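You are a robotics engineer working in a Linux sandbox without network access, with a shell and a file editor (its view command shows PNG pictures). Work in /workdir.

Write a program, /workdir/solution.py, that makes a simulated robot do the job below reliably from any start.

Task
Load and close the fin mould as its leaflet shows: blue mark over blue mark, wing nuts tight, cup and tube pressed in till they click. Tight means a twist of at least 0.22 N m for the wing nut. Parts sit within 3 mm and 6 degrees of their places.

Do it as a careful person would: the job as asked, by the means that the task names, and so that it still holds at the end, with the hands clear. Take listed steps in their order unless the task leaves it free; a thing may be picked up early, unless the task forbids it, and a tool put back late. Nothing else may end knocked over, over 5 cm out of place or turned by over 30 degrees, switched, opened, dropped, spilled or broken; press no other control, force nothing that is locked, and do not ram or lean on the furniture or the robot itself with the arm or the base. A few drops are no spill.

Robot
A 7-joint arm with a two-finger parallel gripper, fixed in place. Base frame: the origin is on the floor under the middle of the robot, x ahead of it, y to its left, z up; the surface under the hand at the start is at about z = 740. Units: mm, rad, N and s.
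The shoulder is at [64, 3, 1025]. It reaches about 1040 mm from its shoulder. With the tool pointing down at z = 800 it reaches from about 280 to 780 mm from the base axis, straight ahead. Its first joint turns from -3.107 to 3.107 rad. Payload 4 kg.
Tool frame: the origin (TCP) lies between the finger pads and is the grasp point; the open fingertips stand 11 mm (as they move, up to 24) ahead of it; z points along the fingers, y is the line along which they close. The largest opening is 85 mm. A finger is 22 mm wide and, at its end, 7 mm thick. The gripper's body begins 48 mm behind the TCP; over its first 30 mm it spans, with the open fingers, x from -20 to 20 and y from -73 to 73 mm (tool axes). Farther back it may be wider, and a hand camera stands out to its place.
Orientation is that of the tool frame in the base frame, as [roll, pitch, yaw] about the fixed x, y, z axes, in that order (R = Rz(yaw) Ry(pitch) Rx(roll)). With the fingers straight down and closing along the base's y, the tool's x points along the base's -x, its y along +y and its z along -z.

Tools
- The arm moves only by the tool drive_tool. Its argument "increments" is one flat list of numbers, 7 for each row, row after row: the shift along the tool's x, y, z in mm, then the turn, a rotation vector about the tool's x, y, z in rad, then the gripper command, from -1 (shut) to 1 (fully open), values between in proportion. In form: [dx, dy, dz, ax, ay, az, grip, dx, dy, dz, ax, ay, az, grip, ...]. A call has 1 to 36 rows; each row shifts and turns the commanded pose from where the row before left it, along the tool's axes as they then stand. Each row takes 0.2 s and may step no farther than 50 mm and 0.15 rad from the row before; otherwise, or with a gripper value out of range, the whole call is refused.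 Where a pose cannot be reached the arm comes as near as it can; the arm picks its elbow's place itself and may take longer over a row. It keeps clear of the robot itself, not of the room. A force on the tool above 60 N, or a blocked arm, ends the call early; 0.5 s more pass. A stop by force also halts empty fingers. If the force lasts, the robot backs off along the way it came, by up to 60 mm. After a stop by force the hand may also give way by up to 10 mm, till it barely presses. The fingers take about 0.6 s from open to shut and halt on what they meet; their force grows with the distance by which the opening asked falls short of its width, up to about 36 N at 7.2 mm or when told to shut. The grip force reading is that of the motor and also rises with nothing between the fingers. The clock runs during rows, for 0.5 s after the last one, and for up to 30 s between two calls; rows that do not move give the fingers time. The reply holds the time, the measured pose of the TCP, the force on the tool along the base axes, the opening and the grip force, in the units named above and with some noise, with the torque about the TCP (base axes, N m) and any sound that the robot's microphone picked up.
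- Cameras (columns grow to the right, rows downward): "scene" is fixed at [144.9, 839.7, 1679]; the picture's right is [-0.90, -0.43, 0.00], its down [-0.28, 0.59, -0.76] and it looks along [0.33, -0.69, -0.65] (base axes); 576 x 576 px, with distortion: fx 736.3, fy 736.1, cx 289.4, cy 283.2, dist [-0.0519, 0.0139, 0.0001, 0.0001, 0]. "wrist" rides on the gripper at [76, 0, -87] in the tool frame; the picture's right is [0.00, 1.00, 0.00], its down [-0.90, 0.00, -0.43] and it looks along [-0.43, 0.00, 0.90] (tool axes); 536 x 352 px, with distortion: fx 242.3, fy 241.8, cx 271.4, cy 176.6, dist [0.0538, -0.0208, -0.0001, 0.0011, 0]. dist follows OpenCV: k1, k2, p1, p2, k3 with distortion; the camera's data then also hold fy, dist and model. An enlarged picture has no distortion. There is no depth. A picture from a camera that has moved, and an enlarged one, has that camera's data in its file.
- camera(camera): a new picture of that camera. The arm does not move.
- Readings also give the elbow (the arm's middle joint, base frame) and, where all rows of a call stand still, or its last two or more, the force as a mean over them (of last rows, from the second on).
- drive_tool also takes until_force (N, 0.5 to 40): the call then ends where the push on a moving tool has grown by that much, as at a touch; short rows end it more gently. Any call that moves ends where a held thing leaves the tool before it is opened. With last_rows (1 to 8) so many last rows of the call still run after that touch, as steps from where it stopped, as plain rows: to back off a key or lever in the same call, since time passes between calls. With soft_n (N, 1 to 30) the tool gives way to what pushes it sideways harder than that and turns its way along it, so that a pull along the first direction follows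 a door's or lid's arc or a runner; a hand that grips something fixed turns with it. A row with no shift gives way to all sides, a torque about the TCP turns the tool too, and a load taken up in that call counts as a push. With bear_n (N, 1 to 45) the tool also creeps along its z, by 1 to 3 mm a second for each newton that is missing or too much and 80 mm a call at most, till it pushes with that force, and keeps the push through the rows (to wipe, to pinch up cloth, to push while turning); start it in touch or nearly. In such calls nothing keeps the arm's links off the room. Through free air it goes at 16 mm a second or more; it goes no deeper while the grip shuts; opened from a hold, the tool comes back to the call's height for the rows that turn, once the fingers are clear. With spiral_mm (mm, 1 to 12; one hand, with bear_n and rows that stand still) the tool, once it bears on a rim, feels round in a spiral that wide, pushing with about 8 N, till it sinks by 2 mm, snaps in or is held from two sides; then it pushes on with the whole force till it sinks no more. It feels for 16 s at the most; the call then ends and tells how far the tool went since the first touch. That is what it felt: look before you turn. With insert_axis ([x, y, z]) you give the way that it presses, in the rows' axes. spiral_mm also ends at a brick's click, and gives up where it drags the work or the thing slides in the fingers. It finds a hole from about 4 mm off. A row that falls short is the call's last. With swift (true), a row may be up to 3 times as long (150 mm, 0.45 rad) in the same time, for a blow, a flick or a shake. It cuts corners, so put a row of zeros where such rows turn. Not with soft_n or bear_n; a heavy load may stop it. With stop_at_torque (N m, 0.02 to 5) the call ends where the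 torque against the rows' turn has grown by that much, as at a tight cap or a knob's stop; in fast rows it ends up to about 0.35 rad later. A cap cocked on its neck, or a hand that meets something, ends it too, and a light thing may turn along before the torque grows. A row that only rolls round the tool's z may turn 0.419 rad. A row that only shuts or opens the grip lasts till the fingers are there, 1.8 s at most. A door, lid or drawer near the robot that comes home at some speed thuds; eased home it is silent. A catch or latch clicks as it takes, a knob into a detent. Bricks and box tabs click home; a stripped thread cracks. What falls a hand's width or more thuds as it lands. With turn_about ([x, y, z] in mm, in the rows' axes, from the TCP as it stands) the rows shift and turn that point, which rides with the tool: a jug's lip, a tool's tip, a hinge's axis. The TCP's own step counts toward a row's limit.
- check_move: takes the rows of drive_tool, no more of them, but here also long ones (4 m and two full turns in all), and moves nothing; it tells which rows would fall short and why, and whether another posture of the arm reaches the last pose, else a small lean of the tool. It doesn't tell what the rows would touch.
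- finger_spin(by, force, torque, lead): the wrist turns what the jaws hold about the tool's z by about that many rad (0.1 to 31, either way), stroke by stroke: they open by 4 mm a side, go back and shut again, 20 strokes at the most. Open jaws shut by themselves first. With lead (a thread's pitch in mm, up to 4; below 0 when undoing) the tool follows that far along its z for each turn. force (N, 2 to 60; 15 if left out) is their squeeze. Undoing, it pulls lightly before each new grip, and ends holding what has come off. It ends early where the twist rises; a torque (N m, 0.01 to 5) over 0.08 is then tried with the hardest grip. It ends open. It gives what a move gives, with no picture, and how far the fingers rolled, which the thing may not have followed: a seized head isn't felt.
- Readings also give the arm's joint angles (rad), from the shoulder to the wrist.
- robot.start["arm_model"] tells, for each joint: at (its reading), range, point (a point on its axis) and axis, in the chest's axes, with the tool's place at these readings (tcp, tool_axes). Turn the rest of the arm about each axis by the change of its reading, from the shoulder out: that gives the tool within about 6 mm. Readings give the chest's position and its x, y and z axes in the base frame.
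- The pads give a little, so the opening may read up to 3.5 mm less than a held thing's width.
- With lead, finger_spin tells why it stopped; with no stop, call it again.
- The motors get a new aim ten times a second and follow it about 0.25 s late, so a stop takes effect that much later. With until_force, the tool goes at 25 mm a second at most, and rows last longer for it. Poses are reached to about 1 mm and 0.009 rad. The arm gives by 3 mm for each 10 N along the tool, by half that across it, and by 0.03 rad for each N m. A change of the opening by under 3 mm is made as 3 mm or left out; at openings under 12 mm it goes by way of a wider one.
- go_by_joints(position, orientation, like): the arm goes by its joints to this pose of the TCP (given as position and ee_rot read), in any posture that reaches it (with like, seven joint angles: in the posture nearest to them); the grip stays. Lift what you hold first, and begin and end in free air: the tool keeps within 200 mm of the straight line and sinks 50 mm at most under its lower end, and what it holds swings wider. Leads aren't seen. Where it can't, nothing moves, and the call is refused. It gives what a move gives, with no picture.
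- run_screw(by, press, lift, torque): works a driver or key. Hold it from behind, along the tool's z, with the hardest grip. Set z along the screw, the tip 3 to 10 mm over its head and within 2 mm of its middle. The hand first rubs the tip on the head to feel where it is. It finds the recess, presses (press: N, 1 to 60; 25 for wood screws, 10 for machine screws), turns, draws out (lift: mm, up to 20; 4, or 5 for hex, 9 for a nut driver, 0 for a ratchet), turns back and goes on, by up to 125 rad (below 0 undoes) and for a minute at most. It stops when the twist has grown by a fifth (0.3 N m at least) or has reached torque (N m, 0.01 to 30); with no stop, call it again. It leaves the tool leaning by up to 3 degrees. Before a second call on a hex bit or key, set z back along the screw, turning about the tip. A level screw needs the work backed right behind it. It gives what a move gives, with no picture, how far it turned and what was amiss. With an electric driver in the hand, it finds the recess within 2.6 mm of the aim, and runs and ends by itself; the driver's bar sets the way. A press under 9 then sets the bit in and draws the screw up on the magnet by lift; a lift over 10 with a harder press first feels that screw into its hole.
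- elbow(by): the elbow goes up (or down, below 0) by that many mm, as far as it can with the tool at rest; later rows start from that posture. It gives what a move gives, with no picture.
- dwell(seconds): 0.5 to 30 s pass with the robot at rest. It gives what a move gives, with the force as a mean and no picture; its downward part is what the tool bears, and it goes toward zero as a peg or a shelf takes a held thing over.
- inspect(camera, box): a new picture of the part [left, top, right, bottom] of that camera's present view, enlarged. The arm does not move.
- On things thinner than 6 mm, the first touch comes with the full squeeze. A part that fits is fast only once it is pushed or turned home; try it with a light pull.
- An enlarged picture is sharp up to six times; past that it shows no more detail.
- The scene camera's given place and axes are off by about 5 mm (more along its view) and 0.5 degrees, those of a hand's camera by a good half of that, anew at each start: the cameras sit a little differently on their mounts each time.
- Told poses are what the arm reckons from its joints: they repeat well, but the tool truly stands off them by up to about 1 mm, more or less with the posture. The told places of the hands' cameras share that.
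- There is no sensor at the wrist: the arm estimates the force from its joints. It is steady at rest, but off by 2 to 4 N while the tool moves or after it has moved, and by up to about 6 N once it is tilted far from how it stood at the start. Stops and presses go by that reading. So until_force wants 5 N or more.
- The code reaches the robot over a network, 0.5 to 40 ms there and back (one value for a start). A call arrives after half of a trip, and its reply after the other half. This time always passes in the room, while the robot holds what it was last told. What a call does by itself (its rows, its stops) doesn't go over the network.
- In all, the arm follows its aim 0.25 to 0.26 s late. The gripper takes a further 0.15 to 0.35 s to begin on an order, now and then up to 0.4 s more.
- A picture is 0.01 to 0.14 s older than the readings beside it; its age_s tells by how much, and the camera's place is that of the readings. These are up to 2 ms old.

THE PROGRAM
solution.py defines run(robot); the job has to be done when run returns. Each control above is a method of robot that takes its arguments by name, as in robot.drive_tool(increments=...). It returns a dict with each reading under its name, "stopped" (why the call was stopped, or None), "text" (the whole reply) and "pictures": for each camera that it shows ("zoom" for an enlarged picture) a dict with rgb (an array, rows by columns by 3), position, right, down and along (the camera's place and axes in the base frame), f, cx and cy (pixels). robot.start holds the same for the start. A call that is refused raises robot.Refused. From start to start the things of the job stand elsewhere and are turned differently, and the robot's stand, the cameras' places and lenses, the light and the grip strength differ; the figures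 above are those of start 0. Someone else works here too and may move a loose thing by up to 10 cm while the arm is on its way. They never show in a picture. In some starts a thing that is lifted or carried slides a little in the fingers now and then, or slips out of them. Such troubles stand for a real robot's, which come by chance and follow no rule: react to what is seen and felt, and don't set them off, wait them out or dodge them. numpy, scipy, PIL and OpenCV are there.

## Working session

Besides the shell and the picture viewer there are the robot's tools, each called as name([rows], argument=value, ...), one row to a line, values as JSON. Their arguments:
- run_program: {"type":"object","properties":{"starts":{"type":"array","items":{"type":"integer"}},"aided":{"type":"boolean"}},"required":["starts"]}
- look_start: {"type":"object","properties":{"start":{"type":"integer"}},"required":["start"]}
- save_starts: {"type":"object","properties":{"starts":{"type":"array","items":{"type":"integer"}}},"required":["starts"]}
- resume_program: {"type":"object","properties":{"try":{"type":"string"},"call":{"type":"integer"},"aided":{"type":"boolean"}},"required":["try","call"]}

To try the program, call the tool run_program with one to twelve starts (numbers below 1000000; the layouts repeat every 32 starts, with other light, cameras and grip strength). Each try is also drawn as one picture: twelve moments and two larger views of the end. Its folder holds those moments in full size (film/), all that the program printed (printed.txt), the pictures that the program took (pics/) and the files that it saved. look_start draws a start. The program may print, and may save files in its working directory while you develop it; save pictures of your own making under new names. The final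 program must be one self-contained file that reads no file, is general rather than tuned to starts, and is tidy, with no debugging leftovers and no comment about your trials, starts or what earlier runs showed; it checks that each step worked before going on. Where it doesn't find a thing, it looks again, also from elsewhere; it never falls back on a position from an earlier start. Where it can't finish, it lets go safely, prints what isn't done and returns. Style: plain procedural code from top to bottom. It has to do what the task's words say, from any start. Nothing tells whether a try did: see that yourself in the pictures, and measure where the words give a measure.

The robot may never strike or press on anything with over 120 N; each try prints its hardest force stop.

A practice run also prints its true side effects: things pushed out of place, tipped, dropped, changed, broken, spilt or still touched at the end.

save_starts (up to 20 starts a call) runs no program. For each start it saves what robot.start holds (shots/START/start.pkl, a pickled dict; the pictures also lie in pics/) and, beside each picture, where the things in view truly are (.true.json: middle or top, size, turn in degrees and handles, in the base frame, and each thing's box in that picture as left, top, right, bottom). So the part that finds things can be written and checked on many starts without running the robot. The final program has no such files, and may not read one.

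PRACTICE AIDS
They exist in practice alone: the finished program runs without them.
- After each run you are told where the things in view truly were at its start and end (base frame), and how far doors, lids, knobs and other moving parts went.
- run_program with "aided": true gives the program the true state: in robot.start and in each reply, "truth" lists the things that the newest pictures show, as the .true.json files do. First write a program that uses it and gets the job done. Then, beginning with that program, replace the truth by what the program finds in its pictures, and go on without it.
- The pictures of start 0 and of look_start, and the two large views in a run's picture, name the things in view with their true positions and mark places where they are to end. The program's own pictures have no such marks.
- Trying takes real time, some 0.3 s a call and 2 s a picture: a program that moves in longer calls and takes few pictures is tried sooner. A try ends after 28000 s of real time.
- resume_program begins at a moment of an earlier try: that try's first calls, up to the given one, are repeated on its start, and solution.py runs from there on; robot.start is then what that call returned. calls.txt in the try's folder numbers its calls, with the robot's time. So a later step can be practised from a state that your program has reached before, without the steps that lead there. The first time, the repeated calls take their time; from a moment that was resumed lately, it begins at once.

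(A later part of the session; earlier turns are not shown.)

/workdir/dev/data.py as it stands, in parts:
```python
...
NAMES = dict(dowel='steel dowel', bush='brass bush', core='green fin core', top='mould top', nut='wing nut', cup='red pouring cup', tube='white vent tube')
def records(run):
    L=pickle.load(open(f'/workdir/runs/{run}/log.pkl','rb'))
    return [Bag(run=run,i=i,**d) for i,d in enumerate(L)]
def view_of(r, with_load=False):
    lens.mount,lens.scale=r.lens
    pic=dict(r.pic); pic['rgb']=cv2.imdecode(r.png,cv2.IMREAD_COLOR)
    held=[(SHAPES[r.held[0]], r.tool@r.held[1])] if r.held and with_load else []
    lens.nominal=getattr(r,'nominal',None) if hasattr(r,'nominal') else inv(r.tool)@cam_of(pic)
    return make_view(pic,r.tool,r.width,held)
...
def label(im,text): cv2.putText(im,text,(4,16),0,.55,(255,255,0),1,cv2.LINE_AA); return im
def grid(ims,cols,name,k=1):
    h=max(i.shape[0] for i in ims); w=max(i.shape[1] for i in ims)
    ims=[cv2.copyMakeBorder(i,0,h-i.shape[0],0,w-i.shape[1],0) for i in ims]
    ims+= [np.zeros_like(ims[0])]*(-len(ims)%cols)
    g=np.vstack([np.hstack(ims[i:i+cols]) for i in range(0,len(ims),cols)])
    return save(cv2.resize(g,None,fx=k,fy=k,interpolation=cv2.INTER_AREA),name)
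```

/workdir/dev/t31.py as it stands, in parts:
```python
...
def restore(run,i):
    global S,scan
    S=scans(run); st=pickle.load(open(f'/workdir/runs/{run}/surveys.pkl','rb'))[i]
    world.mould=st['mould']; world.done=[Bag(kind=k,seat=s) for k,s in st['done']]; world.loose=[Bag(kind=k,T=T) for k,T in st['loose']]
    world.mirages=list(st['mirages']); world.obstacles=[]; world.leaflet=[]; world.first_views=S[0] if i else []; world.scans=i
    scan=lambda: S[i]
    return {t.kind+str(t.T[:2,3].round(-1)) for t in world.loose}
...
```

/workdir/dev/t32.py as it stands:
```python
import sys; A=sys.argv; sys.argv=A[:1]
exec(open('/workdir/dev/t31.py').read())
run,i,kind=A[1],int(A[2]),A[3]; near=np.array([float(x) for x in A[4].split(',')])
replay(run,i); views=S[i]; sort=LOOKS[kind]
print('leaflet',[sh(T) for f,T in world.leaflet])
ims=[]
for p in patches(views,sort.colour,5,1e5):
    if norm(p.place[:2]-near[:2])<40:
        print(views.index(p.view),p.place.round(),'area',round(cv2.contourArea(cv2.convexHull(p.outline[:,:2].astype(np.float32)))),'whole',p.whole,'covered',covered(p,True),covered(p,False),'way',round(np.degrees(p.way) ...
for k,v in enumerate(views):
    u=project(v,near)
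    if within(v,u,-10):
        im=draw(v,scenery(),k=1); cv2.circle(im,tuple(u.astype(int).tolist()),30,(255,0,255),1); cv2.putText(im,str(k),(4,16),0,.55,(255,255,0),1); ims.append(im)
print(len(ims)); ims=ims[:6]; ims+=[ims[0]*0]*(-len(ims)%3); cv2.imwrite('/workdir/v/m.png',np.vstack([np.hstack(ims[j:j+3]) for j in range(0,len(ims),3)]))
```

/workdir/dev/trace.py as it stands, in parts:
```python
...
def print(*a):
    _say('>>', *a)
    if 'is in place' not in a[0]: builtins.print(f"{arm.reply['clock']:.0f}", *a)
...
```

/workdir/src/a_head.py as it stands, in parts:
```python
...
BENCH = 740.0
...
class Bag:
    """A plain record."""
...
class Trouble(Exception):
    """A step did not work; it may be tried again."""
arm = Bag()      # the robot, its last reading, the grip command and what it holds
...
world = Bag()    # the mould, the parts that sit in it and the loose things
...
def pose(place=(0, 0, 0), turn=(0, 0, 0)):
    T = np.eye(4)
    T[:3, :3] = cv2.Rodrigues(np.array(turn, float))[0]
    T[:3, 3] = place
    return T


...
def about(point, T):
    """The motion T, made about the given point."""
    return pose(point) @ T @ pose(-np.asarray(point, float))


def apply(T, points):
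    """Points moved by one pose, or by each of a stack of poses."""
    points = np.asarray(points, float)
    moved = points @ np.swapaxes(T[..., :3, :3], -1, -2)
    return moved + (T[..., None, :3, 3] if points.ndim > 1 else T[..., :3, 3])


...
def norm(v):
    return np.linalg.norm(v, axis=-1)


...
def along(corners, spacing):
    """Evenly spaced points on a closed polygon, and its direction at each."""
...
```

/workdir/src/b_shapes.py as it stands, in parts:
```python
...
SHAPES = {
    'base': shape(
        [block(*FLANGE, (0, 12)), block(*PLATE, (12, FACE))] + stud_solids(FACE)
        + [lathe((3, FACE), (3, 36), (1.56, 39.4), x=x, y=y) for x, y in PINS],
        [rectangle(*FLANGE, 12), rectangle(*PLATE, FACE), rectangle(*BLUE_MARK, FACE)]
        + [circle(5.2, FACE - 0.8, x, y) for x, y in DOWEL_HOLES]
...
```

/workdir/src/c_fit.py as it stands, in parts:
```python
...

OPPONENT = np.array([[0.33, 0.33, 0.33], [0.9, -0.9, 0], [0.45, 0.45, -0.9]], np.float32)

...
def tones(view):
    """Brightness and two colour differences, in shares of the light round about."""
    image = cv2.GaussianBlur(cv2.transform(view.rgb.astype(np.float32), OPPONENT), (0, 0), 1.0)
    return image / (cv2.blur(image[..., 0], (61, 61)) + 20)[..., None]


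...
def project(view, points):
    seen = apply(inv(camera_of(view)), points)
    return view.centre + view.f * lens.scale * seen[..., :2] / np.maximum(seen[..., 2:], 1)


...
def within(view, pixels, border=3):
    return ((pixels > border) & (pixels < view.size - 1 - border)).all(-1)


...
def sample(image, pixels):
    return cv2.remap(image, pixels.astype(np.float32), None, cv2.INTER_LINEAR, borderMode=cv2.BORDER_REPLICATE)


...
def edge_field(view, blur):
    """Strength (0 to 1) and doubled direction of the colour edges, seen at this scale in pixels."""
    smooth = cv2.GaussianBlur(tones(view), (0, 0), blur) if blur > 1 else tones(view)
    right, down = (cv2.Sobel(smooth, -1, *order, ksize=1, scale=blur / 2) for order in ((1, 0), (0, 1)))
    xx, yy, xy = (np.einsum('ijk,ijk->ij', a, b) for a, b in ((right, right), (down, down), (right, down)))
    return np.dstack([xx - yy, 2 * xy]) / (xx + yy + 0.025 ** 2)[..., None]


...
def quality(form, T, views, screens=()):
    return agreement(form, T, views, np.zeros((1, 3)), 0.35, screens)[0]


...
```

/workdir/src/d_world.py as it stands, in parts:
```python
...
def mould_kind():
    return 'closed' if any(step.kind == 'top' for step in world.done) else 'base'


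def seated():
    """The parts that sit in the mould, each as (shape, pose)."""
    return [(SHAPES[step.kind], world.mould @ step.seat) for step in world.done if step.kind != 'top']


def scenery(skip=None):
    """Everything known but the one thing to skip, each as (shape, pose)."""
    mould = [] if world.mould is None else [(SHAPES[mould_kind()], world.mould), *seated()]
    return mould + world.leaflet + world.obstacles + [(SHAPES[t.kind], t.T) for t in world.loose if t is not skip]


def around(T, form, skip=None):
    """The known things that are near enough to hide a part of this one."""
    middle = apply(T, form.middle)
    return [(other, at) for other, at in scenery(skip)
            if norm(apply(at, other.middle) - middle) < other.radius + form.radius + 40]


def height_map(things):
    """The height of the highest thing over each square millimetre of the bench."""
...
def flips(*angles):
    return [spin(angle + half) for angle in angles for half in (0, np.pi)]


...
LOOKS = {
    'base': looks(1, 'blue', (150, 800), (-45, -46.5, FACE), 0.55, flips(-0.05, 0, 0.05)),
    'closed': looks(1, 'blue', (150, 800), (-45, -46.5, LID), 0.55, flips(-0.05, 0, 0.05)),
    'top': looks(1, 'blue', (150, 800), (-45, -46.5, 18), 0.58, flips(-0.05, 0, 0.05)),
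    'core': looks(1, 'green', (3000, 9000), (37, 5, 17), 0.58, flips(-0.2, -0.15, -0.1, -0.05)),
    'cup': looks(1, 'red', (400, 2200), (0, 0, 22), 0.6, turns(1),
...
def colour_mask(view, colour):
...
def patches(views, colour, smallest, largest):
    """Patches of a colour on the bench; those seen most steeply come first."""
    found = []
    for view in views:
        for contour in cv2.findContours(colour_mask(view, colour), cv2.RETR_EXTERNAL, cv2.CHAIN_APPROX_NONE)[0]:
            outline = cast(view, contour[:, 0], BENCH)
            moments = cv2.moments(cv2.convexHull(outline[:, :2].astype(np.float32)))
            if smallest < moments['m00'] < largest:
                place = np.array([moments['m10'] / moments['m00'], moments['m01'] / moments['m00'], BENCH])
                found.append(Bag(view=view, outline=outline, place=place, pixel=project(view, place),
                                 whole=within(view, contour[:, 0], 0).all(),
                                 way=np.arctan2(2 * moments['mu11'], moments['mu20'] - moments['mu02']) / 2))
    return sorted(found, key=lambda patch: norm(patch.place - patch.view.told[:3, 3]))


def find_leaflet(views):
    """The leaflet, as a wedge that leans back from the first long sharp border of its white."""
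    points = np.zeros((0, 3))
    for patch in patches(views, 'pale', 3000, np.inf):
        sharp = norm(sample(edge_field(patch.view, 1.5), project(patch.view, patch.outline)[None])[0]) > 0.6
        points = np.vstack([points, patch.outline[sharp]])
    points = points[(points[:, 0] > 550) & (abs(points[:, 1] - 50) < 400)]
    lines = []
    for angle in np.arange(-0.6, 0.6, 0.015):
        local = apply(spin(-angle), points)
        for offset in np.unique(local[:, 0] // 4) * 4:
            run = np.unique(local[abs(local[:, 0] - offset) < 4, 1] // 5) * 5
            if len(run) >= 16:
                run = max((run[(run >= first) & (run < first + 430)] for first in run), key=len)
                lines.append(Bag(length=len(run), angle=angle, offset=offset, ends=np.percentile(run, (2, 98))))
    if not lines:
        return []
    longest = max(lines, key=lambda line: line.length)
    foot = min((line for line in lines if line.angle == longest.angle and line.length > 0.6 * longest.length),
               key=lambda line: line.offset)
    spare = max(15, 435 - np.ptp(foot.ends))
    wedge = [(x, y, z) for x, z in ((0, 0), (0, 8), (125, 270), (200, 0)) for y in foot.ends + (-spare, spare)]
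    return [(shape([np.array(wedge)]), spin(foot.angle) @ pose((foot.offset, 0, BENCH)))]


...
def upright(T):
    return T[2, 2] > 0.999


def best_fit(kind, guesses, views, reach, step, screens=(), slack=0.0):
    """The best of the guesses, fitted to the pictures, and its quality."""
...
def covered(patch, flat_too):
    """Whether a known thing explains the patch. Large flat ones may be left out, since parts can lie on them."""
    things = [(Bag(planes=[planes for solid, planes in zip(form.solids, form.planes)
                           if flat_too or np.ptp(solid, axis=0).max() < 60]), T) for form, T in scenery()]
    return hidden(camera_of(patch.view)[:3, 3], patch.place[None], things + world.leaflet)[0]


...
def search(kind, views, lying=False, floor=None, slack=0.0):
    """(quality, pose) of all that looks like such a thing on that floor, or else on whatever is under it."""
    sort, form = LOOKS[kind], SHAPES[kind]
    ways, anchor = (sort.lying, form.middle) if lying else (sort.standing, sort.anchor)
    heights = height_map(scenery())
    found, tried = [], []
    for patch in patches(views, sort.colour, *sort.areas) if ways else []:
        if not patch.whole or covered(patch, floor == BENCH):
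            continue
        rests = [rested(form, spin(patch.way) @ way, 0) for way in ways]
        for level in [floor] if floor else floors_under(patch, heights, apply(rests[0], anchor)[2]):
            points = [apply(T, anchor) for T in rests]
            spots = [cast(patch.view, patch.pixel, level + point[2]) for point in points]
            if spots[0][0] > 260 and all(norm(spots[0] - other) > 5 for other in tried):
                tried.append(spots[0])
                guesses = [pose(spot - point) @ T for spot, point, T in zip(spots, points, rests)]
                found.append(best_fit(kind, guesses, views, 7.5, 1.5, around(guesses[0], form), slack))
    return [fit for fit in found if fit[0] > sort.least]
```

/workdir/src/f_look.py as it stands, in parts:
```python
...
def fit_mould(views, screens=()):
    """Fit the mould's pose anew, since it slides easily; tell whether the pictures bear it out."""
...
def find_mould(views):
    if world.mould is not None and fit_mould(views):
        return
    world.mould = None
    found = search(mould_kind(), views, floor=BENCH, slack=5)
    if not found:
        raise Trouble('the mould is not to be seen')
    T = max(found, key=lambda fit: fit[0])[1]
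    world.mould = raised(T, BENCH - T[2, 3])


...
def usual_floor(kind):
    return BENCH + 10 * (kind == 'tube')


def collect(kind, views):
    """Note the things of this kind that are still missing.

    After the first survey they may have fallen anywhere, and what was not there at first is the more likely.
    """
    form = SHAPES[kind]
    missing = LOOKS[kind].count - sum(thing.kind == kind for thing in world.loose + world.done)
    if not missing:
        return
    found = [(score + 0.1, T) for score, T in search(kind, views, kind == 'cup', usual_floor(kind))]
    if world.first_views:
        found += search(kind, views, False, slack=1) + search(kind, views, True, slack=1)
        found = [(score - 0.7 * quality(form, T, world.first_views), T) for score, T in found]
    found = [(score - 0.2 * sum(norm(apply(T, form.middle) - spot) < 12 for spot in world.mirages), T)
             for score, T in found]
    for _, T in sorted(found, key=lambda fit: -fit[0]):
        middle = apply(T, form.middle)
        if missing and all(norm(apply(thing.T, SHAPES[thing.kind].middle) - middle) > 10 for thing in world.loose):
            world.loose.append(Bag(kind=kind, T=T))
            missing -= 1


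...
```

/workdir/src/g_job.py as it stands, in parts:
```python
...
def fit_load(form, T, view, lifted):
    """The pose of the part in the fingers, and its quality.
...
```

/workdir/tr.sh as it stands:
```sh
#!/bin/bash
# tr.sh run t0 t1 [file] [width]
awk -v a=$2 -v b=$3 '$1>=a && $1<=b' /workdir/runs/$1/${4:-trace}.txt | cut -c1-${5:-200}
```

View /workdir/v/m.png

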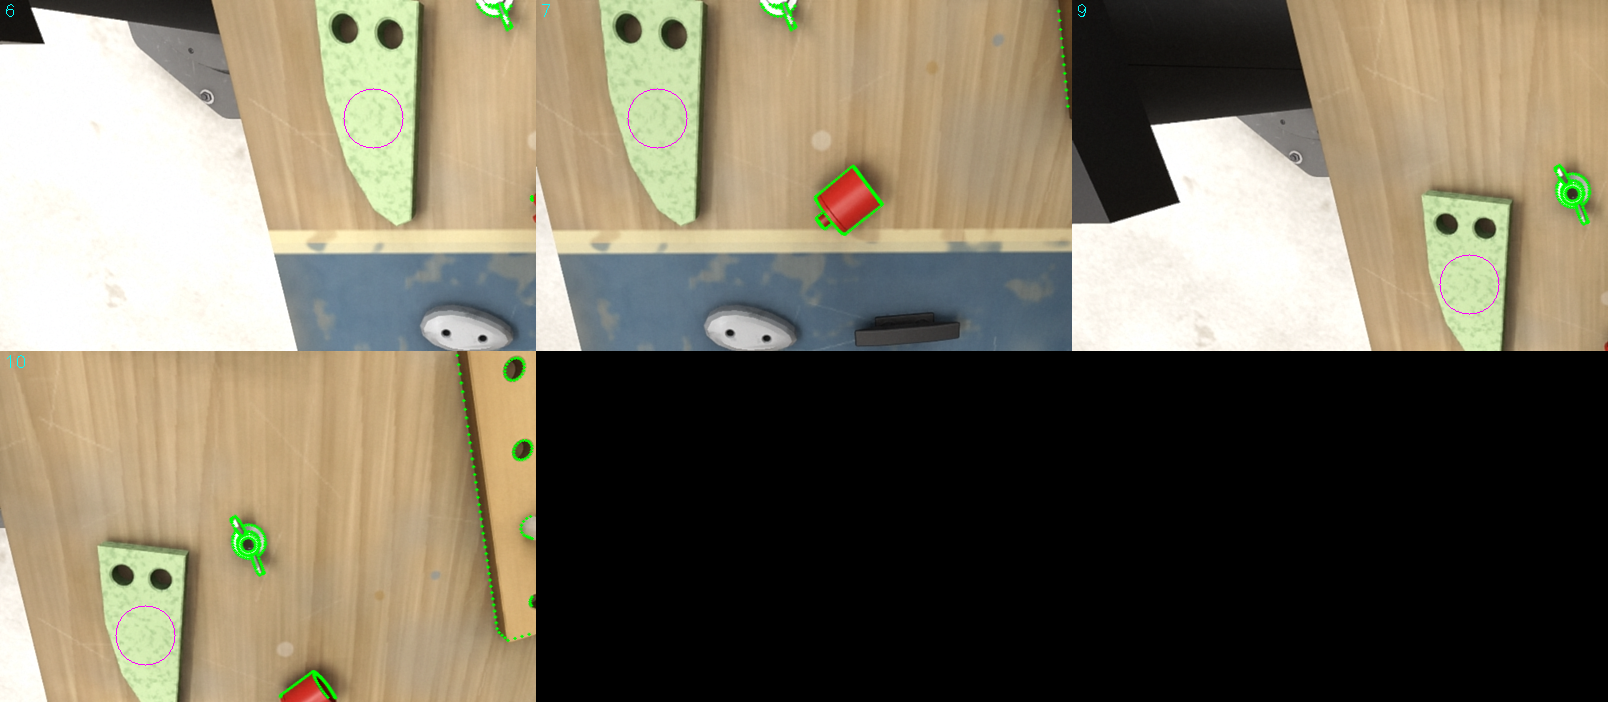

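```bash
cd /workdir && python3 dev/t32.py 019_start10 2 dowel 329,-257,745; cp v/m.png v/m1.png;  python3 dev/t32.py 019_start8 1 dowel 611,268,745; cp v/m.png v/m2.png; python3 dev/t32.py 019_start4 4 dowel 432,385,745; cp v/m.png v/m3.png; python3 -c "
import cv2,numpy as np
cv2.imwrite('v/m.png',np.vstack([cv2.imread(f'v/m{i}.png')[:352] for i in (1,2,3)]))"; ./tr.sh 019_start4 160 290 trace 150 | grep -v "aim(\|lower(\|unwind\|fit_mould"; ./tr.sh 019_start8 60 230 trace 150 | grep -v "aim(\|lower(\|unwind\|fit_mould"
```

```text
019_start10 2 new:  lost: [] 11s
leaflet ['[796,0,740 h0 z0 t0]']
4 [ 359. -263.  740.] area 49 whole True covered False False way -1
3 [ 359. -262.  740.] area 42 whole True covered False False way -3
3 [ 333. -276.  740.] area 231 whole True covered False False way 55
6 [ 359. -264.  740.] area 39 whole True covered False False way -3
7 [ 359. -264.  740.] area 40 whole True covered False False way -3
7 [ 323. -233.  740.] area 56 whole False covered False False way 84
7 [ 333. -282.  740.] area 319 whole True covered False False way 72
6 [ 333. -283.  740.] area 327 whole True covered False False way 78
10 [ 324. -231.  740.] area 9 whole False covered False False way 83
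9 [ 324. -232.  740.] area 5 whole False covered False False way 82
3
019_start8 1 new:  lost: [] 10s
leaflet ['[779,47,740 h3 z0 t0]']
22 [611. 270. 740.] area 246 whole True covered False False way -73
21 [611. 270. 740.] area 255 whole True covered False False way -74
19 [611. 273. 740.] area 278 whole True covered False False way -74
18 [611. 273. 740.] area 277 whole True covered False False way -73
4
019_start4 4 new:  lost: [] 13s
leaflet ['[697,-182,740 h-15 z0 t0]']
1 [430. 387. 740.] area 249 whole True covered False False way 30
2 [430. 387. 740.] area 247 whole True covered False False way 31
5 [429. 390. 740.] area 259 whole True covered False False way 30
4 [429. 390. 740.] area 256 whole True covered False False way 30
4
 160.7 DROP dowel 4 15 [500.7,200.9,849.5 h-2 t0.2] [([618.0, 151.0, 745.0], 90), ([455.0, 0.0, 776.0], 0)]
 160.7 >> At the dowel: the dowel was dropped
 186.4 survey() -> None top[556.5,407.6,740.0 h-78 t0.0] core[408.5,-232.5,740.0 h-15 t0.0] cup[616.3,-9.0,757.6 h-77 t89.8] tube[655.5,-148.1,750.0 h
 206.7 recheck(dowel[607.7,136.6,745.8 h73 t87.9],..,6,3) -> None q0.49 n70 #13
 206.7 plan_move(dowel[609.4,135.3,745.8 h-137 t89.4],..,False,0) -> way(c6.14 w36 o50 pick[618.7,151.0,765.8 h-30 t0.6] place[430.2,385.1,765.4 h120 
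 223.8   recheck(dowel[627.6,166.4,745.4 h-30 t89.4],..,1.50) -> None q0.39 n57 #14
 228.1   measure_load() -> None [ -0.1  -17.96  19.89] z[0.01 1.   0.  ] x[ 1.   -0.01 -0.  ] w36.0 q0.41 n29 #15
 229.2 take(dowel[609.4,135.3,745.8 h-137 t89.4],way(c6.14 w36 o50 pick[618.7,151.0,765.8 h-30 t0.6] place[430.2,385.1,765.4 h120 t0.6]),..) -> None [
 235.0   measure_load() -> None [ -0.14 -17.97  19.89] z[0.01 1.   0.  ] x[ 1.   -0.01 -0.  ] w36.0 q0.36 n29 #16
 242.8 put_down([414.3,376.1,745.3 h120 t89.4]) -> None 
 245.5 recheck(dowel[415.1,376.9,745.7 h119 t89.4],..,6,3) -> None q0.46 n70 #17
 245.5 >> At the dowel: no way to bring the dowel to the mould
 278.7 survey() -> None top[556.4,407.9,740.0 h-78 t0.0] core[408.4,-232.3,740.0 h-16 t0.0] cup[616.5,-8.9,757.1 h-69 t88.9] tube[655.4,-147.9,750.0 h
 284.0   recheck FAILED q0.44 n71 #19
 284.0 >> At the dowel: the dowel is not where it was
  63.1 DROP dowel 7 14 [474.1,236.0,826.7 h-43 t0.4] [([611.0, 268.0, 745.0], 90), ([700.0, -59.0, 758.0], 0)]
  63.1 >> At the dowel: the dowel was dropped
  94.1 survey() -> None top[682.7,291.2,740.0 h-97 t0.0] cup[678.2,28.1,755.1 h-3 t89.9] tube[629.3,-184.2,750.0 h-27 t0.0] block[627.5,-164.5,740.0 h
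  94.1 plan_move(dowel[700.4,-58.6,740.0 h-55 t0.0],..,False,0) -> way(c0.18 w10 o24 pick[700.4,-58.6,781.6 h-85 t0.0] place[456.1,248.6,799.6 h-41 t0
 109.9   recheck(dowel[700.4,-58.6,740.0 h-85 t0.0],..,6) -> None q0.66 n65 #4
 117.9   measure_load() -> None [ 0.06  0.4  40.9 ] z[ 0.   -0.01 -1.  ] x[ 1.   -0.01  0.  ] w9.9 q0.57 n41 #5
 119.2 take(dowel[700.4,-58.6,740.0 h-55 t0.0],way(c0.18 w10 o24 pick[700.4,-58.6,781.6 h-85 t0.0] place[456.1,248.6,799.6 h-41 t0.0]),..) -> None [69
 123.6   measure_load() -> None [ 0.15  0.35 40.9 ] z[-0.   -0.01 -1.  ] x[ 1.   -0.01 -0.  ] w9.9 q0.50 n41 #6
 129.5 sink(dowel) -> True left 0.0
 135.6 find_in_seat(dowel) -> [457.0,248.7,758.7 h-86 t0.3] dz 0.7 proud 0.7 q0.70 n44 #9
 135.6 >> The dowel is in place.
 135.6 >> At the dowel: no dowel is to be seen
 161.7 survey() -> None top[683.7,292.1,740.0 h-97 t0.0] cup[679.3,28.5,754.8 h-2 t89.8] tube[629.8,-183.7,750.0 h-24 t0.0] block[628.1,-163.6,740.0 h
 178.0 recheck(dowel[627.1,-261.1,750.4 h178 t87.2],..,6,3) -> None q0.40 n15 #11
 178.0 >> At the dowel: no way to bring the dowel to the mould
 213.3 survey() -> None top[683.5,292.1,740.0 h-97 t0.0] cup[678.1,29.1,756.5 h-2 t89.7] tube[629.7,-183.7,750.0 h-26 t0.0] block[627.7,-163.5,740.0 h
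 219.4   recheck FAILED q0.00 n0 #13
 219.4 >> At the dowel: the dowel is not where it was
```

View /workdir/v/m.png

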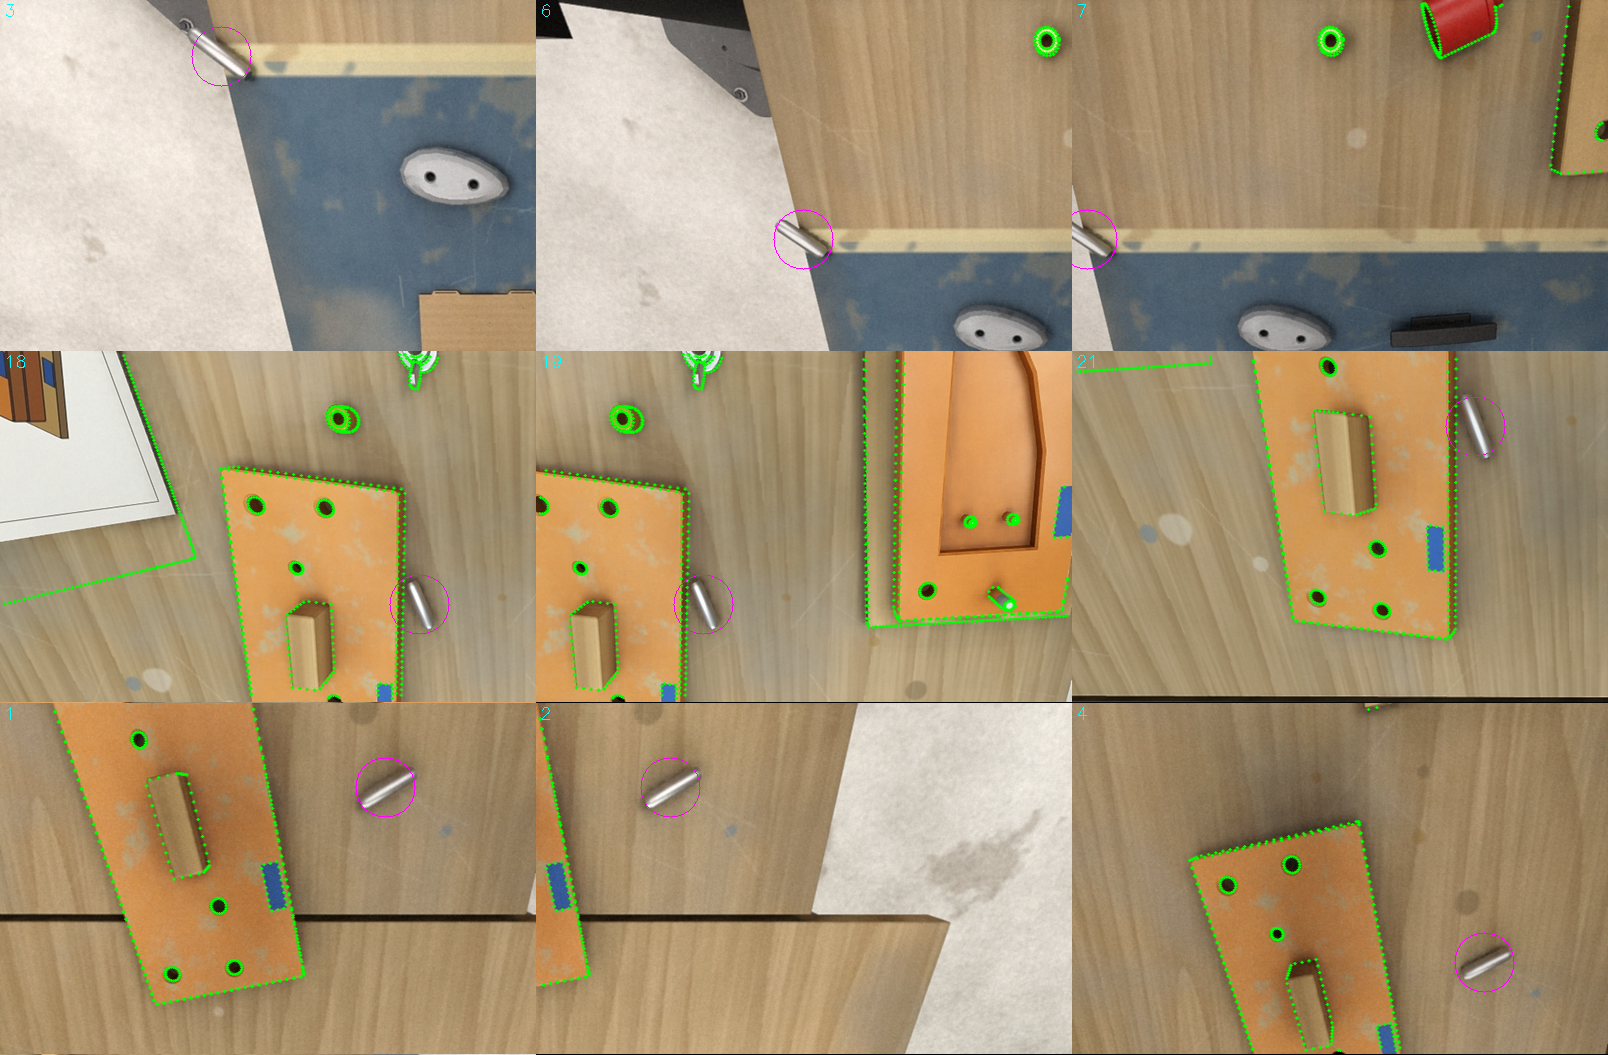

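```bash
cd /workdir && cat > dev/t33.py <<'E'
exec(open('/workdir/dev/data.py').read())
ims=[]
for run in sys.argv[1].split(','):
    for r in records(run):
        if not (r.tag.endswith('look_twice') and 'examine' in r.tag or r.tag.endswith('take')): continue
        v=view_of(r)
        for t in r.truth or []:
            if t['name']==NAMES[sys.argv[2]] and t['tilt']>20 and norm(project(v,np.array(t['centre']))-v.size/2)<100:
                c=project(v,np.array(t['centre'])).astype(int); print(run,r.i,r.clock,r.tag,t['centre'],t['yaw'],t['tilt'])
                ims.append(label(np.ascontiguousarray(v.rgb[:,:,::-1])[max(0,c[1]-130):c[1]+130,max(0,c[0]-130):c[0]+130].copy(),f'{run[4:]} {r.i}'))
grid(ims[:12],6,'m')
E
python3 dev/t33.py 019_start4,019_start5 dowel | head -14
```

```text
019_start4 18 205.2 fetch/examine/look_twice [618.0, 151.0, 745.0] -30.0 90
019_start4 19 206.7 fetch/examine/look_twice [618.0, 151.0, 745.0] -30.0 90
019_start4 20 223.8 fetch/take [618.0, 151.0, 745.0] -30.0 90
019_start4 23 244.1 fetch/examine/look_twice [432.0, 385.0, 745.0] 119.0 90
019_start4 24 245.5 fetch/examine/look_twice [432.0, 385.0, 745.0] 119.0 90
019_start4 25 282.6 fetch/examine/look_twice [432.0, 385.0, 745.0] 119.0 90
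019_start4 26 284.0 fetch/examine/look_twice [432.0, 385.0, 745.0] 119.0 90
019_start4 27 493.3 fetch/examine/look_twice [432.0, 385.0, 745.0] 119.0 90
019_start4 28 494.7 fetch/examine/look_twice [432.0, 385.0, 745.0] 119.0 90
019_start4 29 509.1 fetch/take [432.0, 385.0, 745.0] 119.0 90
019_start5 10 111.2 fetch/examine/look_twice [671.0, 14.0, 770.0] 153.0 90
019_start5 11 112.9 fetch/examine/look_twice [671.0, 14.0, 770.0] 153.0 90
019_start5 21 214.0 fetch/examine/look_twice [671.0, 14.0, 770.0] 153.0 90
019_start5 22 215.5 fetch/examine/look_twice [671.0, 14.0, 770.0] 153.0 90
```

View /workdir/v/m.png

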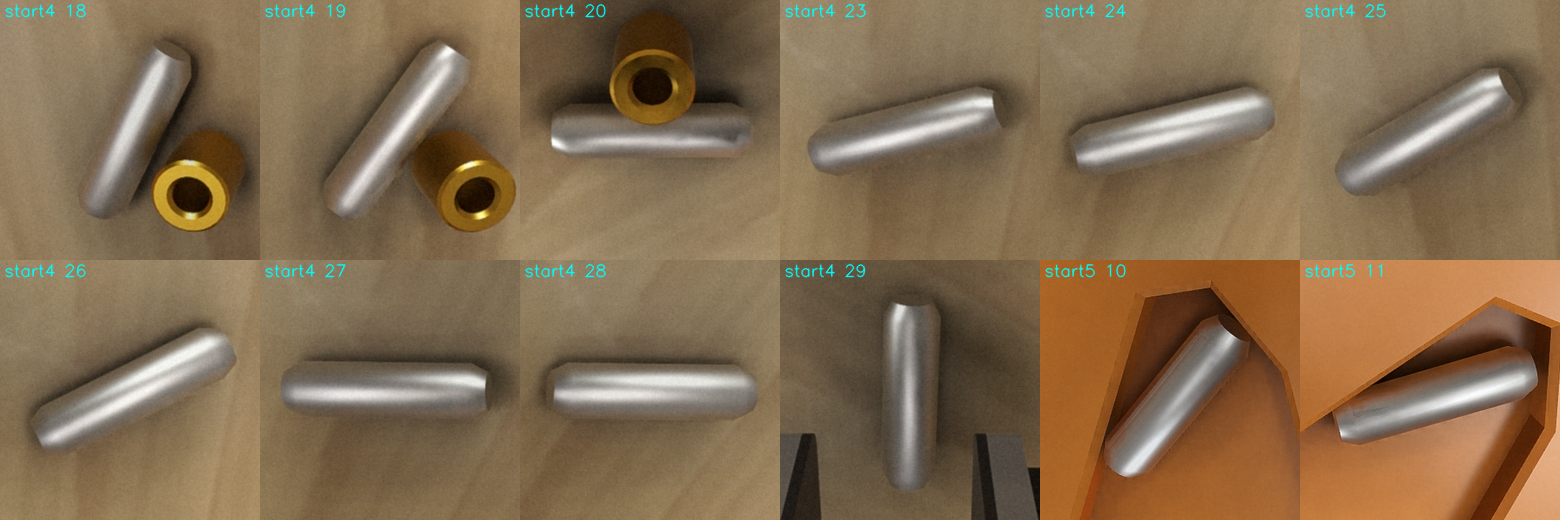

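```bash
cd /workdir && python3 - <<'E'
exec(open('/workdir/dev/sub.py').read()) if False else None
open('/workdir/dev/sub.py','w').write('''def sub(p,*pairs):
    p='/workdir/src/'+p; s=open(p).read()
    for a,b in pairs:
        assert s.count(a)==1,(p,a,s.count(a))
        s=s.replace(a,b)
    open(p,'w').write(s)
''')
exec(open('/workdir/dev/sub.py').read())
sub('d_world.py',
("""                                 whole=within(view, contour[:, 0], 0).all(),
""",""),
("if not patch.whole or covered(patch, floor == BENCH):","if covered(patch, floor == BENCH):"),
("""                found.append(best_fit(kind, guesses, views, 7.5, 1.5, around(guesses[0], form), slack))
""","""                found.append(best_fit(kind, guesses, views, reach, step, around(guesses[0], form), slack))
"""),
("""    heights = height_map(scenery())
    found, tried = [], []
""","""    reach, step = (21, 3) if form.radius > 50 else (7.5, 1.5)
    heights = height_map(scenery())
    found, tried = [], []
"""),
("flips(-0.2, -0.15, -0.1, -0.05)","flips(*np.linspace(-0.25, 0, 6))"))
E
cat > dev/t34.py <<'E'
import sys; A=sys.argv; sys.argv=A[:1]
exec(open('/workdir/dev/t31.py').read())
CASES=[('019_start4',2,(618,151)),('019_start4',3,(432,385)),('019_start4',4,(432,385)),('019_start5',1,(671,14)),('019_start5',2,(671,14)),('019_start8',1,(611,268)),('019_start8',2,(611,268)),('019_start8',3,(611,268)),('019_start10',2,(329,-257)),('019_start10',3,(329,-257))]
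def tones_for(w,mode):
    @lru_cache(30)
    def f(view):
        rgb=cv2.GaussianBlur(view.rgb.astype(np.float32),(0,0),1.0)
        im=cv2.transform(rgb,OPPONENT); light=(cv2.blur(im[...,0],(61,61))+20)[...,None]
        out=im/light
        if mode: out[...,1:]=im[...,1:]/(im[...,:1]+25)
        out[...,1:]*=w
        return out
    return f
for w,mode in [(1,0),(1.5,1),(2.5,1)]:
    tones=tones_for(w,mode); edge_field.cache_clear(); print('weight',w,mode)
    for run,i,p in CASES:
        restore(run,i); views=S[i]; world.leaflet=find_leaflet(views); form=SHAPES['dowel']; LOOKS['dowel'].least=0.15
        f=search('dowel',views,False,slack=1)+search('dowel',views,True,slack=1)
        f=[(q,quality(form,T,S[0]),norm(apply(T,form.middle)[:2]-p),upright(T)) for q,T in f]
        true=[x for x in f if x[2]<4 and not x[3]]; false=[x for x in f if x[2]>25]
        key=lambda x:x[0]-.7*x[1]
        print(' ',run,i,'true',np.round(max(true,key=key)[:3],2) if true else None,'false',np.round(max(false,key=key)[:3],2) if false else None,'max false q',round(max([x[0] for x in false],default=0),2),len(f))
E
time python3 dev/t34.py
```

```text
weight 1 0
  019_start4 2 true [0.48 0.03 2.24] false [  0.29   0.09 305.78] max false q 0.39 88
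  019_start4 3 true None false [  0.43   0.42 731.97] max false q 0.43 86
  019_start4 4 true [ 0.41 -0.01  2.36] false [   0.34    0.02 1005.12] max false q 0.38 81
  019_start5 1 true [0.57 0.07 2.92] false [  0.17  -0.17 543.32] max false q 0.43 52
  019_start5 2 true None false [  0.27  -0.01 148.72] max false q 0.42 67
  019_start8 1 true [0.38 0.01 3.69] false [  0.49   0.04 526.97] max false q 0.49 74
  019_start8 2 true [0.32 0.01 2.83] false [  0.47   0.13 529.48] max false q 0.5 68
  019_start8 3 true [0.37 0.02 1.27] false [  0.36   0.12 530.  ] max false q 0.4 76
  019_start10 2 true None false [  0.35   0.13 588.79] max false q 0.4 82
  019_start10 3 true None false [  0.37   0.29 311.9 ] max false q 0.38 68
weight 1.5 1
  019_start4 2 true [0.46 0.03 2.18] false [  0.23  -0.02 657.16] max false q 0.4 105
  019_start4 3 true None false [  0.36   0.3  635.18] max false q 0.41 92
  019_start4 4 true [0.4  0.01 1.08] false [  0.38   0.05 142.81] max false q 0.39 87
  019_start5 1 true [0.73 0.06 1.12] false [  0.27  -0.19 540.34] max false q 0.41 63
  019_start5 2 true None false [  0.27  -0.02 148.57] max false q 0.44 76
  019_start8 1 true [0.4  0.03 0.44] false [  0.34  -0.1  832.64] max false q 0.45 76
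  019_start8 2 true [0.36 0.   2.5 ] false [  0.5    0.14 529.49] max false q 0.5 78
  019_start8 3 true [0.42 0.04 1.24] false [  0.69   0.17 527.01] max false q 0.69 81
  019_start10 2 true None false [  0.38   0.12 589.99] max false q 0.39 98
  019_start10 3 true None false [ 0.27  0.14 32.05] max false q 0.4 90
weight 2.5 1
  019_start4 2 true [0.48 0.05 1.48] false [  0.25  -0.03 657.15] max false q 0.43 122
  019_start4 3 true None false [  0.37   0.3  635.13] max false q 0.42 108
  019_start4 4 true [0.43 0.02 0.1 ] false [  0.28  -0.14 876.01] max false q 0.4 107
  019_start5 1 true [0.71 0.07 1.1 ] false [  0.36  -0.19 540.32] max false q 0.43 67
  019_start5 2 true None false [  0.27  -0.02 148.57] max false q 0.52 82
  019_start8 1 true [0.4  0.03 0.92] false [  0.32  -0.13 737.82] max false q 0.5 86
  019_start8 2 true [0.39 0.06 2.53] false [  0.58   0.1  527.  ] max false q 0.58 82
  019_start8 3 true [0.44 0.05 1.75] false [  0.63   0.16 527.23] max false q 0.63 96
  019_start10 2 true None false [  0.27  -0.08 500.02] max false q 0.41 116
  019_start10 3 true None false [ 0.31  0.18 31.91] max false q 0.44 103
real	5m4.791s
user	5m3.740s
sys	0m1.360s
```

```bash
cd /workdir && cat > dev/t35.py <<'E'
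exec(open('/workdir/dev/data.py').read())
def tones_for(w,mode):
    @lru_cache(30)
    def f(view):
        rgb=cv2.GaussianBlur(view.rgb.astype(np.float32),(0,0),1.0)
        im=cv2.transform(rgb,OPPONENT); light=(cv2.blur(im[...,0],(61,61))+20)[...,None]
        out=im/light
        if mode: out[...,1:]=im[...,1:]/(im[...,:1]+25)
        out[...,1:]*=w
        return out
    return f
V=[tones_for(*x) for x in [(1,0),(1.5,1),(2.2,1)]]
res={}
world.leaflet=[];world.obstacles=[]
for run in ['015_start0','015_start2','015_start9','018_start1','018_start18','018_start9','019_start4','019_start5','019_start6','019_start7']:
    for r in records(run):
        v=None; row=[]
        world.mould=r.mould; world.done=[Bag(kind=k,seat=s) for k,s in r.done]; world.loose=[Bag(kind=k,T=T) for k,T in r.loose]
        for tones in V:
            edge_field.cache_clear()
            if r.tag.endswith('/take'):
                v=v or view_of(r); th=min(world.loose,key=lambda t:norm(apply(t.T,SHAPES[t.kind].middle)[:2]-r.tool[:2,3])+99*(t.kind=='block')); form=SHAPES[th.kind]
                q,T=best_fit(th.kind,[th.T],[v],4.5,.75,around(th.T,form,th)); key=th.kind+('' if upright(T) else ' lying')+' hover'
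                q0=best_fit(th.kind,[pose((25,25,0))@th.T],[v],6,.75,[])[0]
            elif r.tag.endswith('measure_load'):
                v=v or view_of(r); arm.tool,arm.width=r.tool,r.width; form=SHAPES[r.held[0]]
                q,T=fit_load(form,r.tool@r.held[1],v,False); key=r.held[0]+' held'; q0=0
            elif r.tag.endswith('check_mould'):
                v=v or view_of(r,True); world.mould=r.mould; fit_mould([v]); T=world.mould; q=quality(SHAPES[mould_kind()],T,[v],seated()); key=mould_kind(); q0=0
            else: break
            row.append((q,q0,*T[:3,3]))
        if row and row[0][0]>.25: res.setdefault(key,[]).append(row)
for k in sorted(res):
    a=np.array(res[k]); print(f'{k:18} n{len(a):3}',' | '.join(f'q {np.median(a[:,j,0]):.2f} min {a[:,j,0].min():.2f} false {a[:,j,1].max():.2f} d {np.mean(norm(a[:,j,2:]-a[:,0,2:])):.2f}' for j in range(3)))
E
time python3 dev/t35.py
```

```text
base               n 51 q 0.75 min 0.66 false 0.00 d 0.00 | q 0.77 min 0.67 false 0.00 d 0.15 | q 0.79 min 0.67 false 0.00 d 0.21
bush held          n 36 q 0.78 min 0.66 false 0.00 d 0.00 | q 0.79 min 0.70 false 0.00 d 0.03 | q 0.79 min 0.71 false 0.00 d 0.04
bush hover         n 20 q 0.82 min 0.77 false 0.08 d 0.00 | q 0.84 min 0.79 false 0.08 d 0.03 | q 0.85 min 0.80 false 0.08 d 0.05
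closed             n 34 q 0.70 min 0.61 false 0.00 d 0.00 | q 0.74 min 0.61 false 0.00 d 0.17 | q 0.78 min 0.64 false 0.00 d 0.22
core held          n 17 q 0.80 min 0.74 false 0.00 d 0.00 | q 0.82 min 0.79 false 0.00 d 0.05 | q 0.83 min 0.80 false 0.00 d 0.08
core hover         n  8 q 0.83 min 0.79 false 0.23 d 0.00 | q 0.85 min 0.83 false 0.23 d 0.04 | q 0.87 min 0.85 false 0.22 d 0.08
cup held           n 32 q 0.80 min 0.68 false 0.00 d 0.00 | q 0.82 min 0.71 false 0.00 d 0.09 | q 0.83 min 0.70 false 0.00 d 0.11
cup hover          n  3 q 0.89 min 0.89 false 0.06 d 0.00 | q 0.90 min 0.89 false 0.07 d 0.02 | q 0.90 min 0.89 false 0.08 d 0.02
cup lying hover    n  9 q 0.86 min 0.81 false 0.44 d 0.00 | q 0.84 min 0.82 false 0.37 d 0.53 | q 0.86 min 0.82 false 0.28 d 0.61
dowel held         n 48 q 0.57 min 0.36 false 0.00 d 0.00 | q 0.59 min 0.40 false 0.00 d 0.02 | q 0.60 min 0.40 false 0.00 d 0.03
dowel hover        n 26 q 0.65 min 0.46 false 0.18 d 0.00 | q 0.65 min 0.49 false 0.12 d 0.01 | q 0.66 min 0.51 false 0.07 d 0.02
dowel lying hover  n  2 q 0.40 min 0.39 false 0.11 d 0.00 | q 0.41 min 0.41 false 0.18 d 0.62 | q 0.46 min 0.44 false 0.18 d 1.58
nut held           n 29 q 0.58 min 0.29 false 0.00 d 0.00 | q 0.59 min 0.30 false 0.00 d 0.05 | q 0.61 min 0.30 false 0.00 d 0.08
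nut hover          n 14 q 0.64 min 0.48 false 0.22 d 0.00 | q 0.66 min 0.48 false 0.22 d 0.03 | q 0.66 min 0.49 false 0.22 d 0.04
top held           n 26 q 0.81 min 0.77 false 0.00 d 0.00 | q 0.82 min 0.79 false 0.00 d 0.09 | q 0.83 min 0.81 false 0.00 d 0.12
top hover          n 12 q 0.83 min 0.77 false 0.40 d 0.00 | q 0.83 min 0.77 false 0.43 d 0.08 | q 0.84 min 0.79 false 0.40 d 0.14
tube held          n 13 q 0.57 min 0.47 false 0.00 d 0.00 | q 0.59 min 0.48 false 0.00 d 0.02 | q 0.60 min 0.50 false 0.00 d 0.06
tube hover         n  6 q 0.75 min 0.75 false 0.24 d 0.00 | q 0.79 min 0.78 false 0.25 d 0.01 | q 0.82 min 0.81 false 0.29 d 0.02
real	0m59.244s
user	0m57.572s
sys	0m1.459s
```

```bash
cd /workdir && python3 - <<'E'
exec(open('/workdir/dev/sub.py').read())
sub('c_fit.py',
("[0.9, -0.9, 0], [0.45, 0.45, -0.9]]","[1.9, -1.9, 0], [0.95, 0.95, -1.9]]"),
('''    """Brightness and two colour differences, in shares of the light round about."""''','''    """Brightness as a share of the light round about, and two colour differences as shares of brightness."""'''),
("""    return image / (cv2.blur(image[..., 0], (61, 61)) + 20)[..., None]
""","""    light = image[..., 0]
    return image / np.dstack([cv2.blur(light, (61, 61)) + 20, light + 25, light + 25])
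"""))
sub('d_world.py',
('''def find_leaflet(views):''','''def filling(kind, T, views):
    """How much more of its colour the pictures show inside the thing's outline than just outside."""
    shares = []
    for view in views:
        pixels = project(view, apply(T, SHAPES[kind].corners))
        if within(view, pixels).all():
            outline = along(cv2.convexHull(pixels.astype(np.float32))[:, 0], 2)[0]
            rings = outline.mean(0) + np.multiply.outer((0.3, 0.6, 1.6), outline - outline.mean(0))
            shares.append(sample(colour_mask(view, LOOKS[kind].colour), rings).mean(1) @ (0.5, 0.5, -1))
    return np.mean(shares or [0])


def find_leaflet(views):'''),
('''    """(quality, pose) of all that looks like such a thing on that floor, or else on whatever is under it."""''','''    """(quality, pose) of all that may be such a thing on that floor, or else on whatever is under it."""'''),
("    return [fit for fit in found if fit[0] > sort.least]","    return [fit for fit in found if fit[0] > 0.25]"))
sub('f_look.py',
("""    found = search(mould_kind(), views, floor=BENCH, slack=5)
    if not found:
        raise Trouble('the mould is not to be seen')
    T = max(found, key=lambda fit: fit[0])[1]
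""","""    score, T = max(search(mould_kind(), views, floor=BENCH, slack=5), key=lambda fit: fit[0], default=(0, None))
    if score < LOOKS[mould_kind()].least:
        raise Trouble('the mould is not to be seen')
"""),
("""    found = [(score + 0.1, T) for score, T in search(kind, views, kind == 'cup', usual_floor(kind))]
    if world.first_views:
        found += search(kind, views, False, slack=1) + search(kind, views, True, slack=1)
        found = [(score - 0.7 * quality(form, T, world.first_views), T) for score, T in found]
    found = [(score - 0.2 * sum(norm(apply(T, form.middle) - spot) < 12 for spot in world.mirages), T)
             for score, T in found]
    for _, T in sorted(found, key=lambda fit: -fit[0]):
        middle = apply(T, form.middle)
        if missing and all(norm(apply(thing.T, SHAPES[thing.kind].middle) - middle) > 10 for thing in world.loose):
""","""    usual = search(kind, views, kind == 'cup', usual_floor(kind))
    fallen = search(kind, views, False, slack=1) + search(kind, views, True, slack=1) if world.first_views else []
    ranked = []
    for bonus, (score, T) in [(0.1, fit) for fit in usual] + [(0, fit) for fit in fallen]:
        news = 0.5 * filling(kind, T, views)
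        if world.first_views:
            news -= 0.5 * filling(kind, T, world.first_views) + 0.7 * max(0, quality(form, T, world.first_views))
        doubts = sum(norm(apply(T, form.middle) - spot) < 12 for spot in world.mirages)
        if score + news * bool(fallen) * (not bonus) > LOOKS[kind].least:
            ranked.append((score + bonus + news - 0.2 * doubts, T))
    for _, T in sorted(ranked, key=lambda fit: -fit[0]):
        middle = apply(T, form.middle)
        if missing and all(norm(apply(thing.T, SHAPES[thing.kind].middle) - middle) > 10 for thing in world.loose):
"""))
sub('f_look.py',("if score + news * bool(fallen) * (not bonus) > LOOKS[kind].least:","if score + (0 if bonus else news) > LOOKS[kind].least:"))
E
cat > dev/t34.py <<'E'
import sys; A=sys.argv; sys.argv=A[:1]
exec(open('/workdir/dev/t31.py').read())
CASES=[('019_start4',2,(618,151)),('019_start4',3,(432,385)),('019_start4',4,(432,385)),('019_start5',1,(671,14)),('019_start5',2,(671,14)),('019_start8',1,(611,268)),('019_start8',2,(611,268)),('019_start8',3,(611,268)),('019_start10',2,(329,-257)),('019_start10',3,(329,-257)),('019_start10',4,(329,-257)),('019_start6',1,(482,135)),('019_start7',2,(505,148))]
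for run,i,p in CASES[int(A[1])::2]:
    restore(run,i); views=S[i]; world.leaflet=find_leaflet(views); form=SHAPES['dowel']
    world.loose=[t for t in world.loose if t.kind!='dowel' or upright(t.T) and norm(t.T[:2,3]-p)>30]
    f=search('dowel',views,False,slack=1)+search('dowel',views,True,slack=1)
    f=[(q,quality(form,T,S[0]),filling('dowel',T,views),filling('dowel',T,S[0]),norm(apply(T,form.middle)[:2]-p),upright(T)) for q,T in f]
    true=[x for x in f if x[4]<5]; false=[x for x in f if x[4]>25]
    key=lambda x:x[0]-.7*max(0,x[1])+.5*(x[2]-x[3]); sho=lambda l:(np.round(max(l,key=key),2),round(key(max(l,key=key)),2)) if l else None
    print(' ',run,i,'true',*sho(true) or [None],'false',*sho(false) or [None],len(f))
E
(python3 dev/t34.py 0 > /tmp/o0 & python3 dev/t34.py 1 > /tmp/o1; wait; cat /tmp/o0 /tmp/o1 | sort)
```

```text
  019_start10 2 true None false [  0.29   0.11   0.3    0.03 334.5    0.  ] 0.35 41
  019_start10 3 true None false [  0.33   0.22   0.01   0.   387.16   0.  ] 0.18 36
  019_start10 4 true None false [  0.3   -0.02   0.79  -0.18 350.35   1.  ] 0.78 41
  019_start4 2 true [0.46 0.04 0.53 0.   1.25 0.  ] 0.7 false [  0.28   0.13   0.39  -0.01 306.76   0.  ] 0.39 43
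  019_start4 3 true [0.48 0.02 0.89 0.   0.65 0.  ] 0.91 false [  0.32   0.28   0.17   0.03 342.17   0.  ] 0.19 41
  019_start4 4 true [ 0.39 -0.01  0.38  0.    2.42  0.  ] 0.58 false [  0.38   0.04   0.59  -0.14 143.35   0.  ] 0.72 42
  019_start5 1 true [0.63 0.09 0.74 0.   1.06 0.  ] 0.93 false [  0.33  -0.19   0.6    0.1  540.31   1.  ] 0.58 32
  019_start5 2 true [0.68 0.09 0.55 0.   3.64 0.  ] 0.89 false [  0.28   0.1    0.23   0.   354.45   0.  ] 0.33 47
  019_start6 1 true [ 0.78 -0.05  0.25  0.    0.36  1.  ] 0.91 false [  0.28   0.04   0.65   0.4  435.9    1.  ] 0.38 24
  019_start7 2 true [0.83 0.03 0.4  0.   0.52 1.  ] 1.01 false [  0.27   0.03   0.86   0.66 694.32   1.  ] 0.35 47
  019_start8 1 true [0.39 0.03 0.84 0.   0.93 0.  ] 0.79 false [  0.32   0.02   0.88   0.47 718.4    1.  ] 0.51 38
  019_start8 2 true [0.39 0.   0.49 0.   2.31 0.  ] 0.63 false [  0.56   0.1   -0.03  -0.03 526.88   0.  ] 0.49 38
  019_start8 3 true [0.44 0.04 0.81 0.   1.83 0.  ] 0.81 false [  0.64   0.17  -0.02  -0.02 527.16   0.  ] 0.52 41
```

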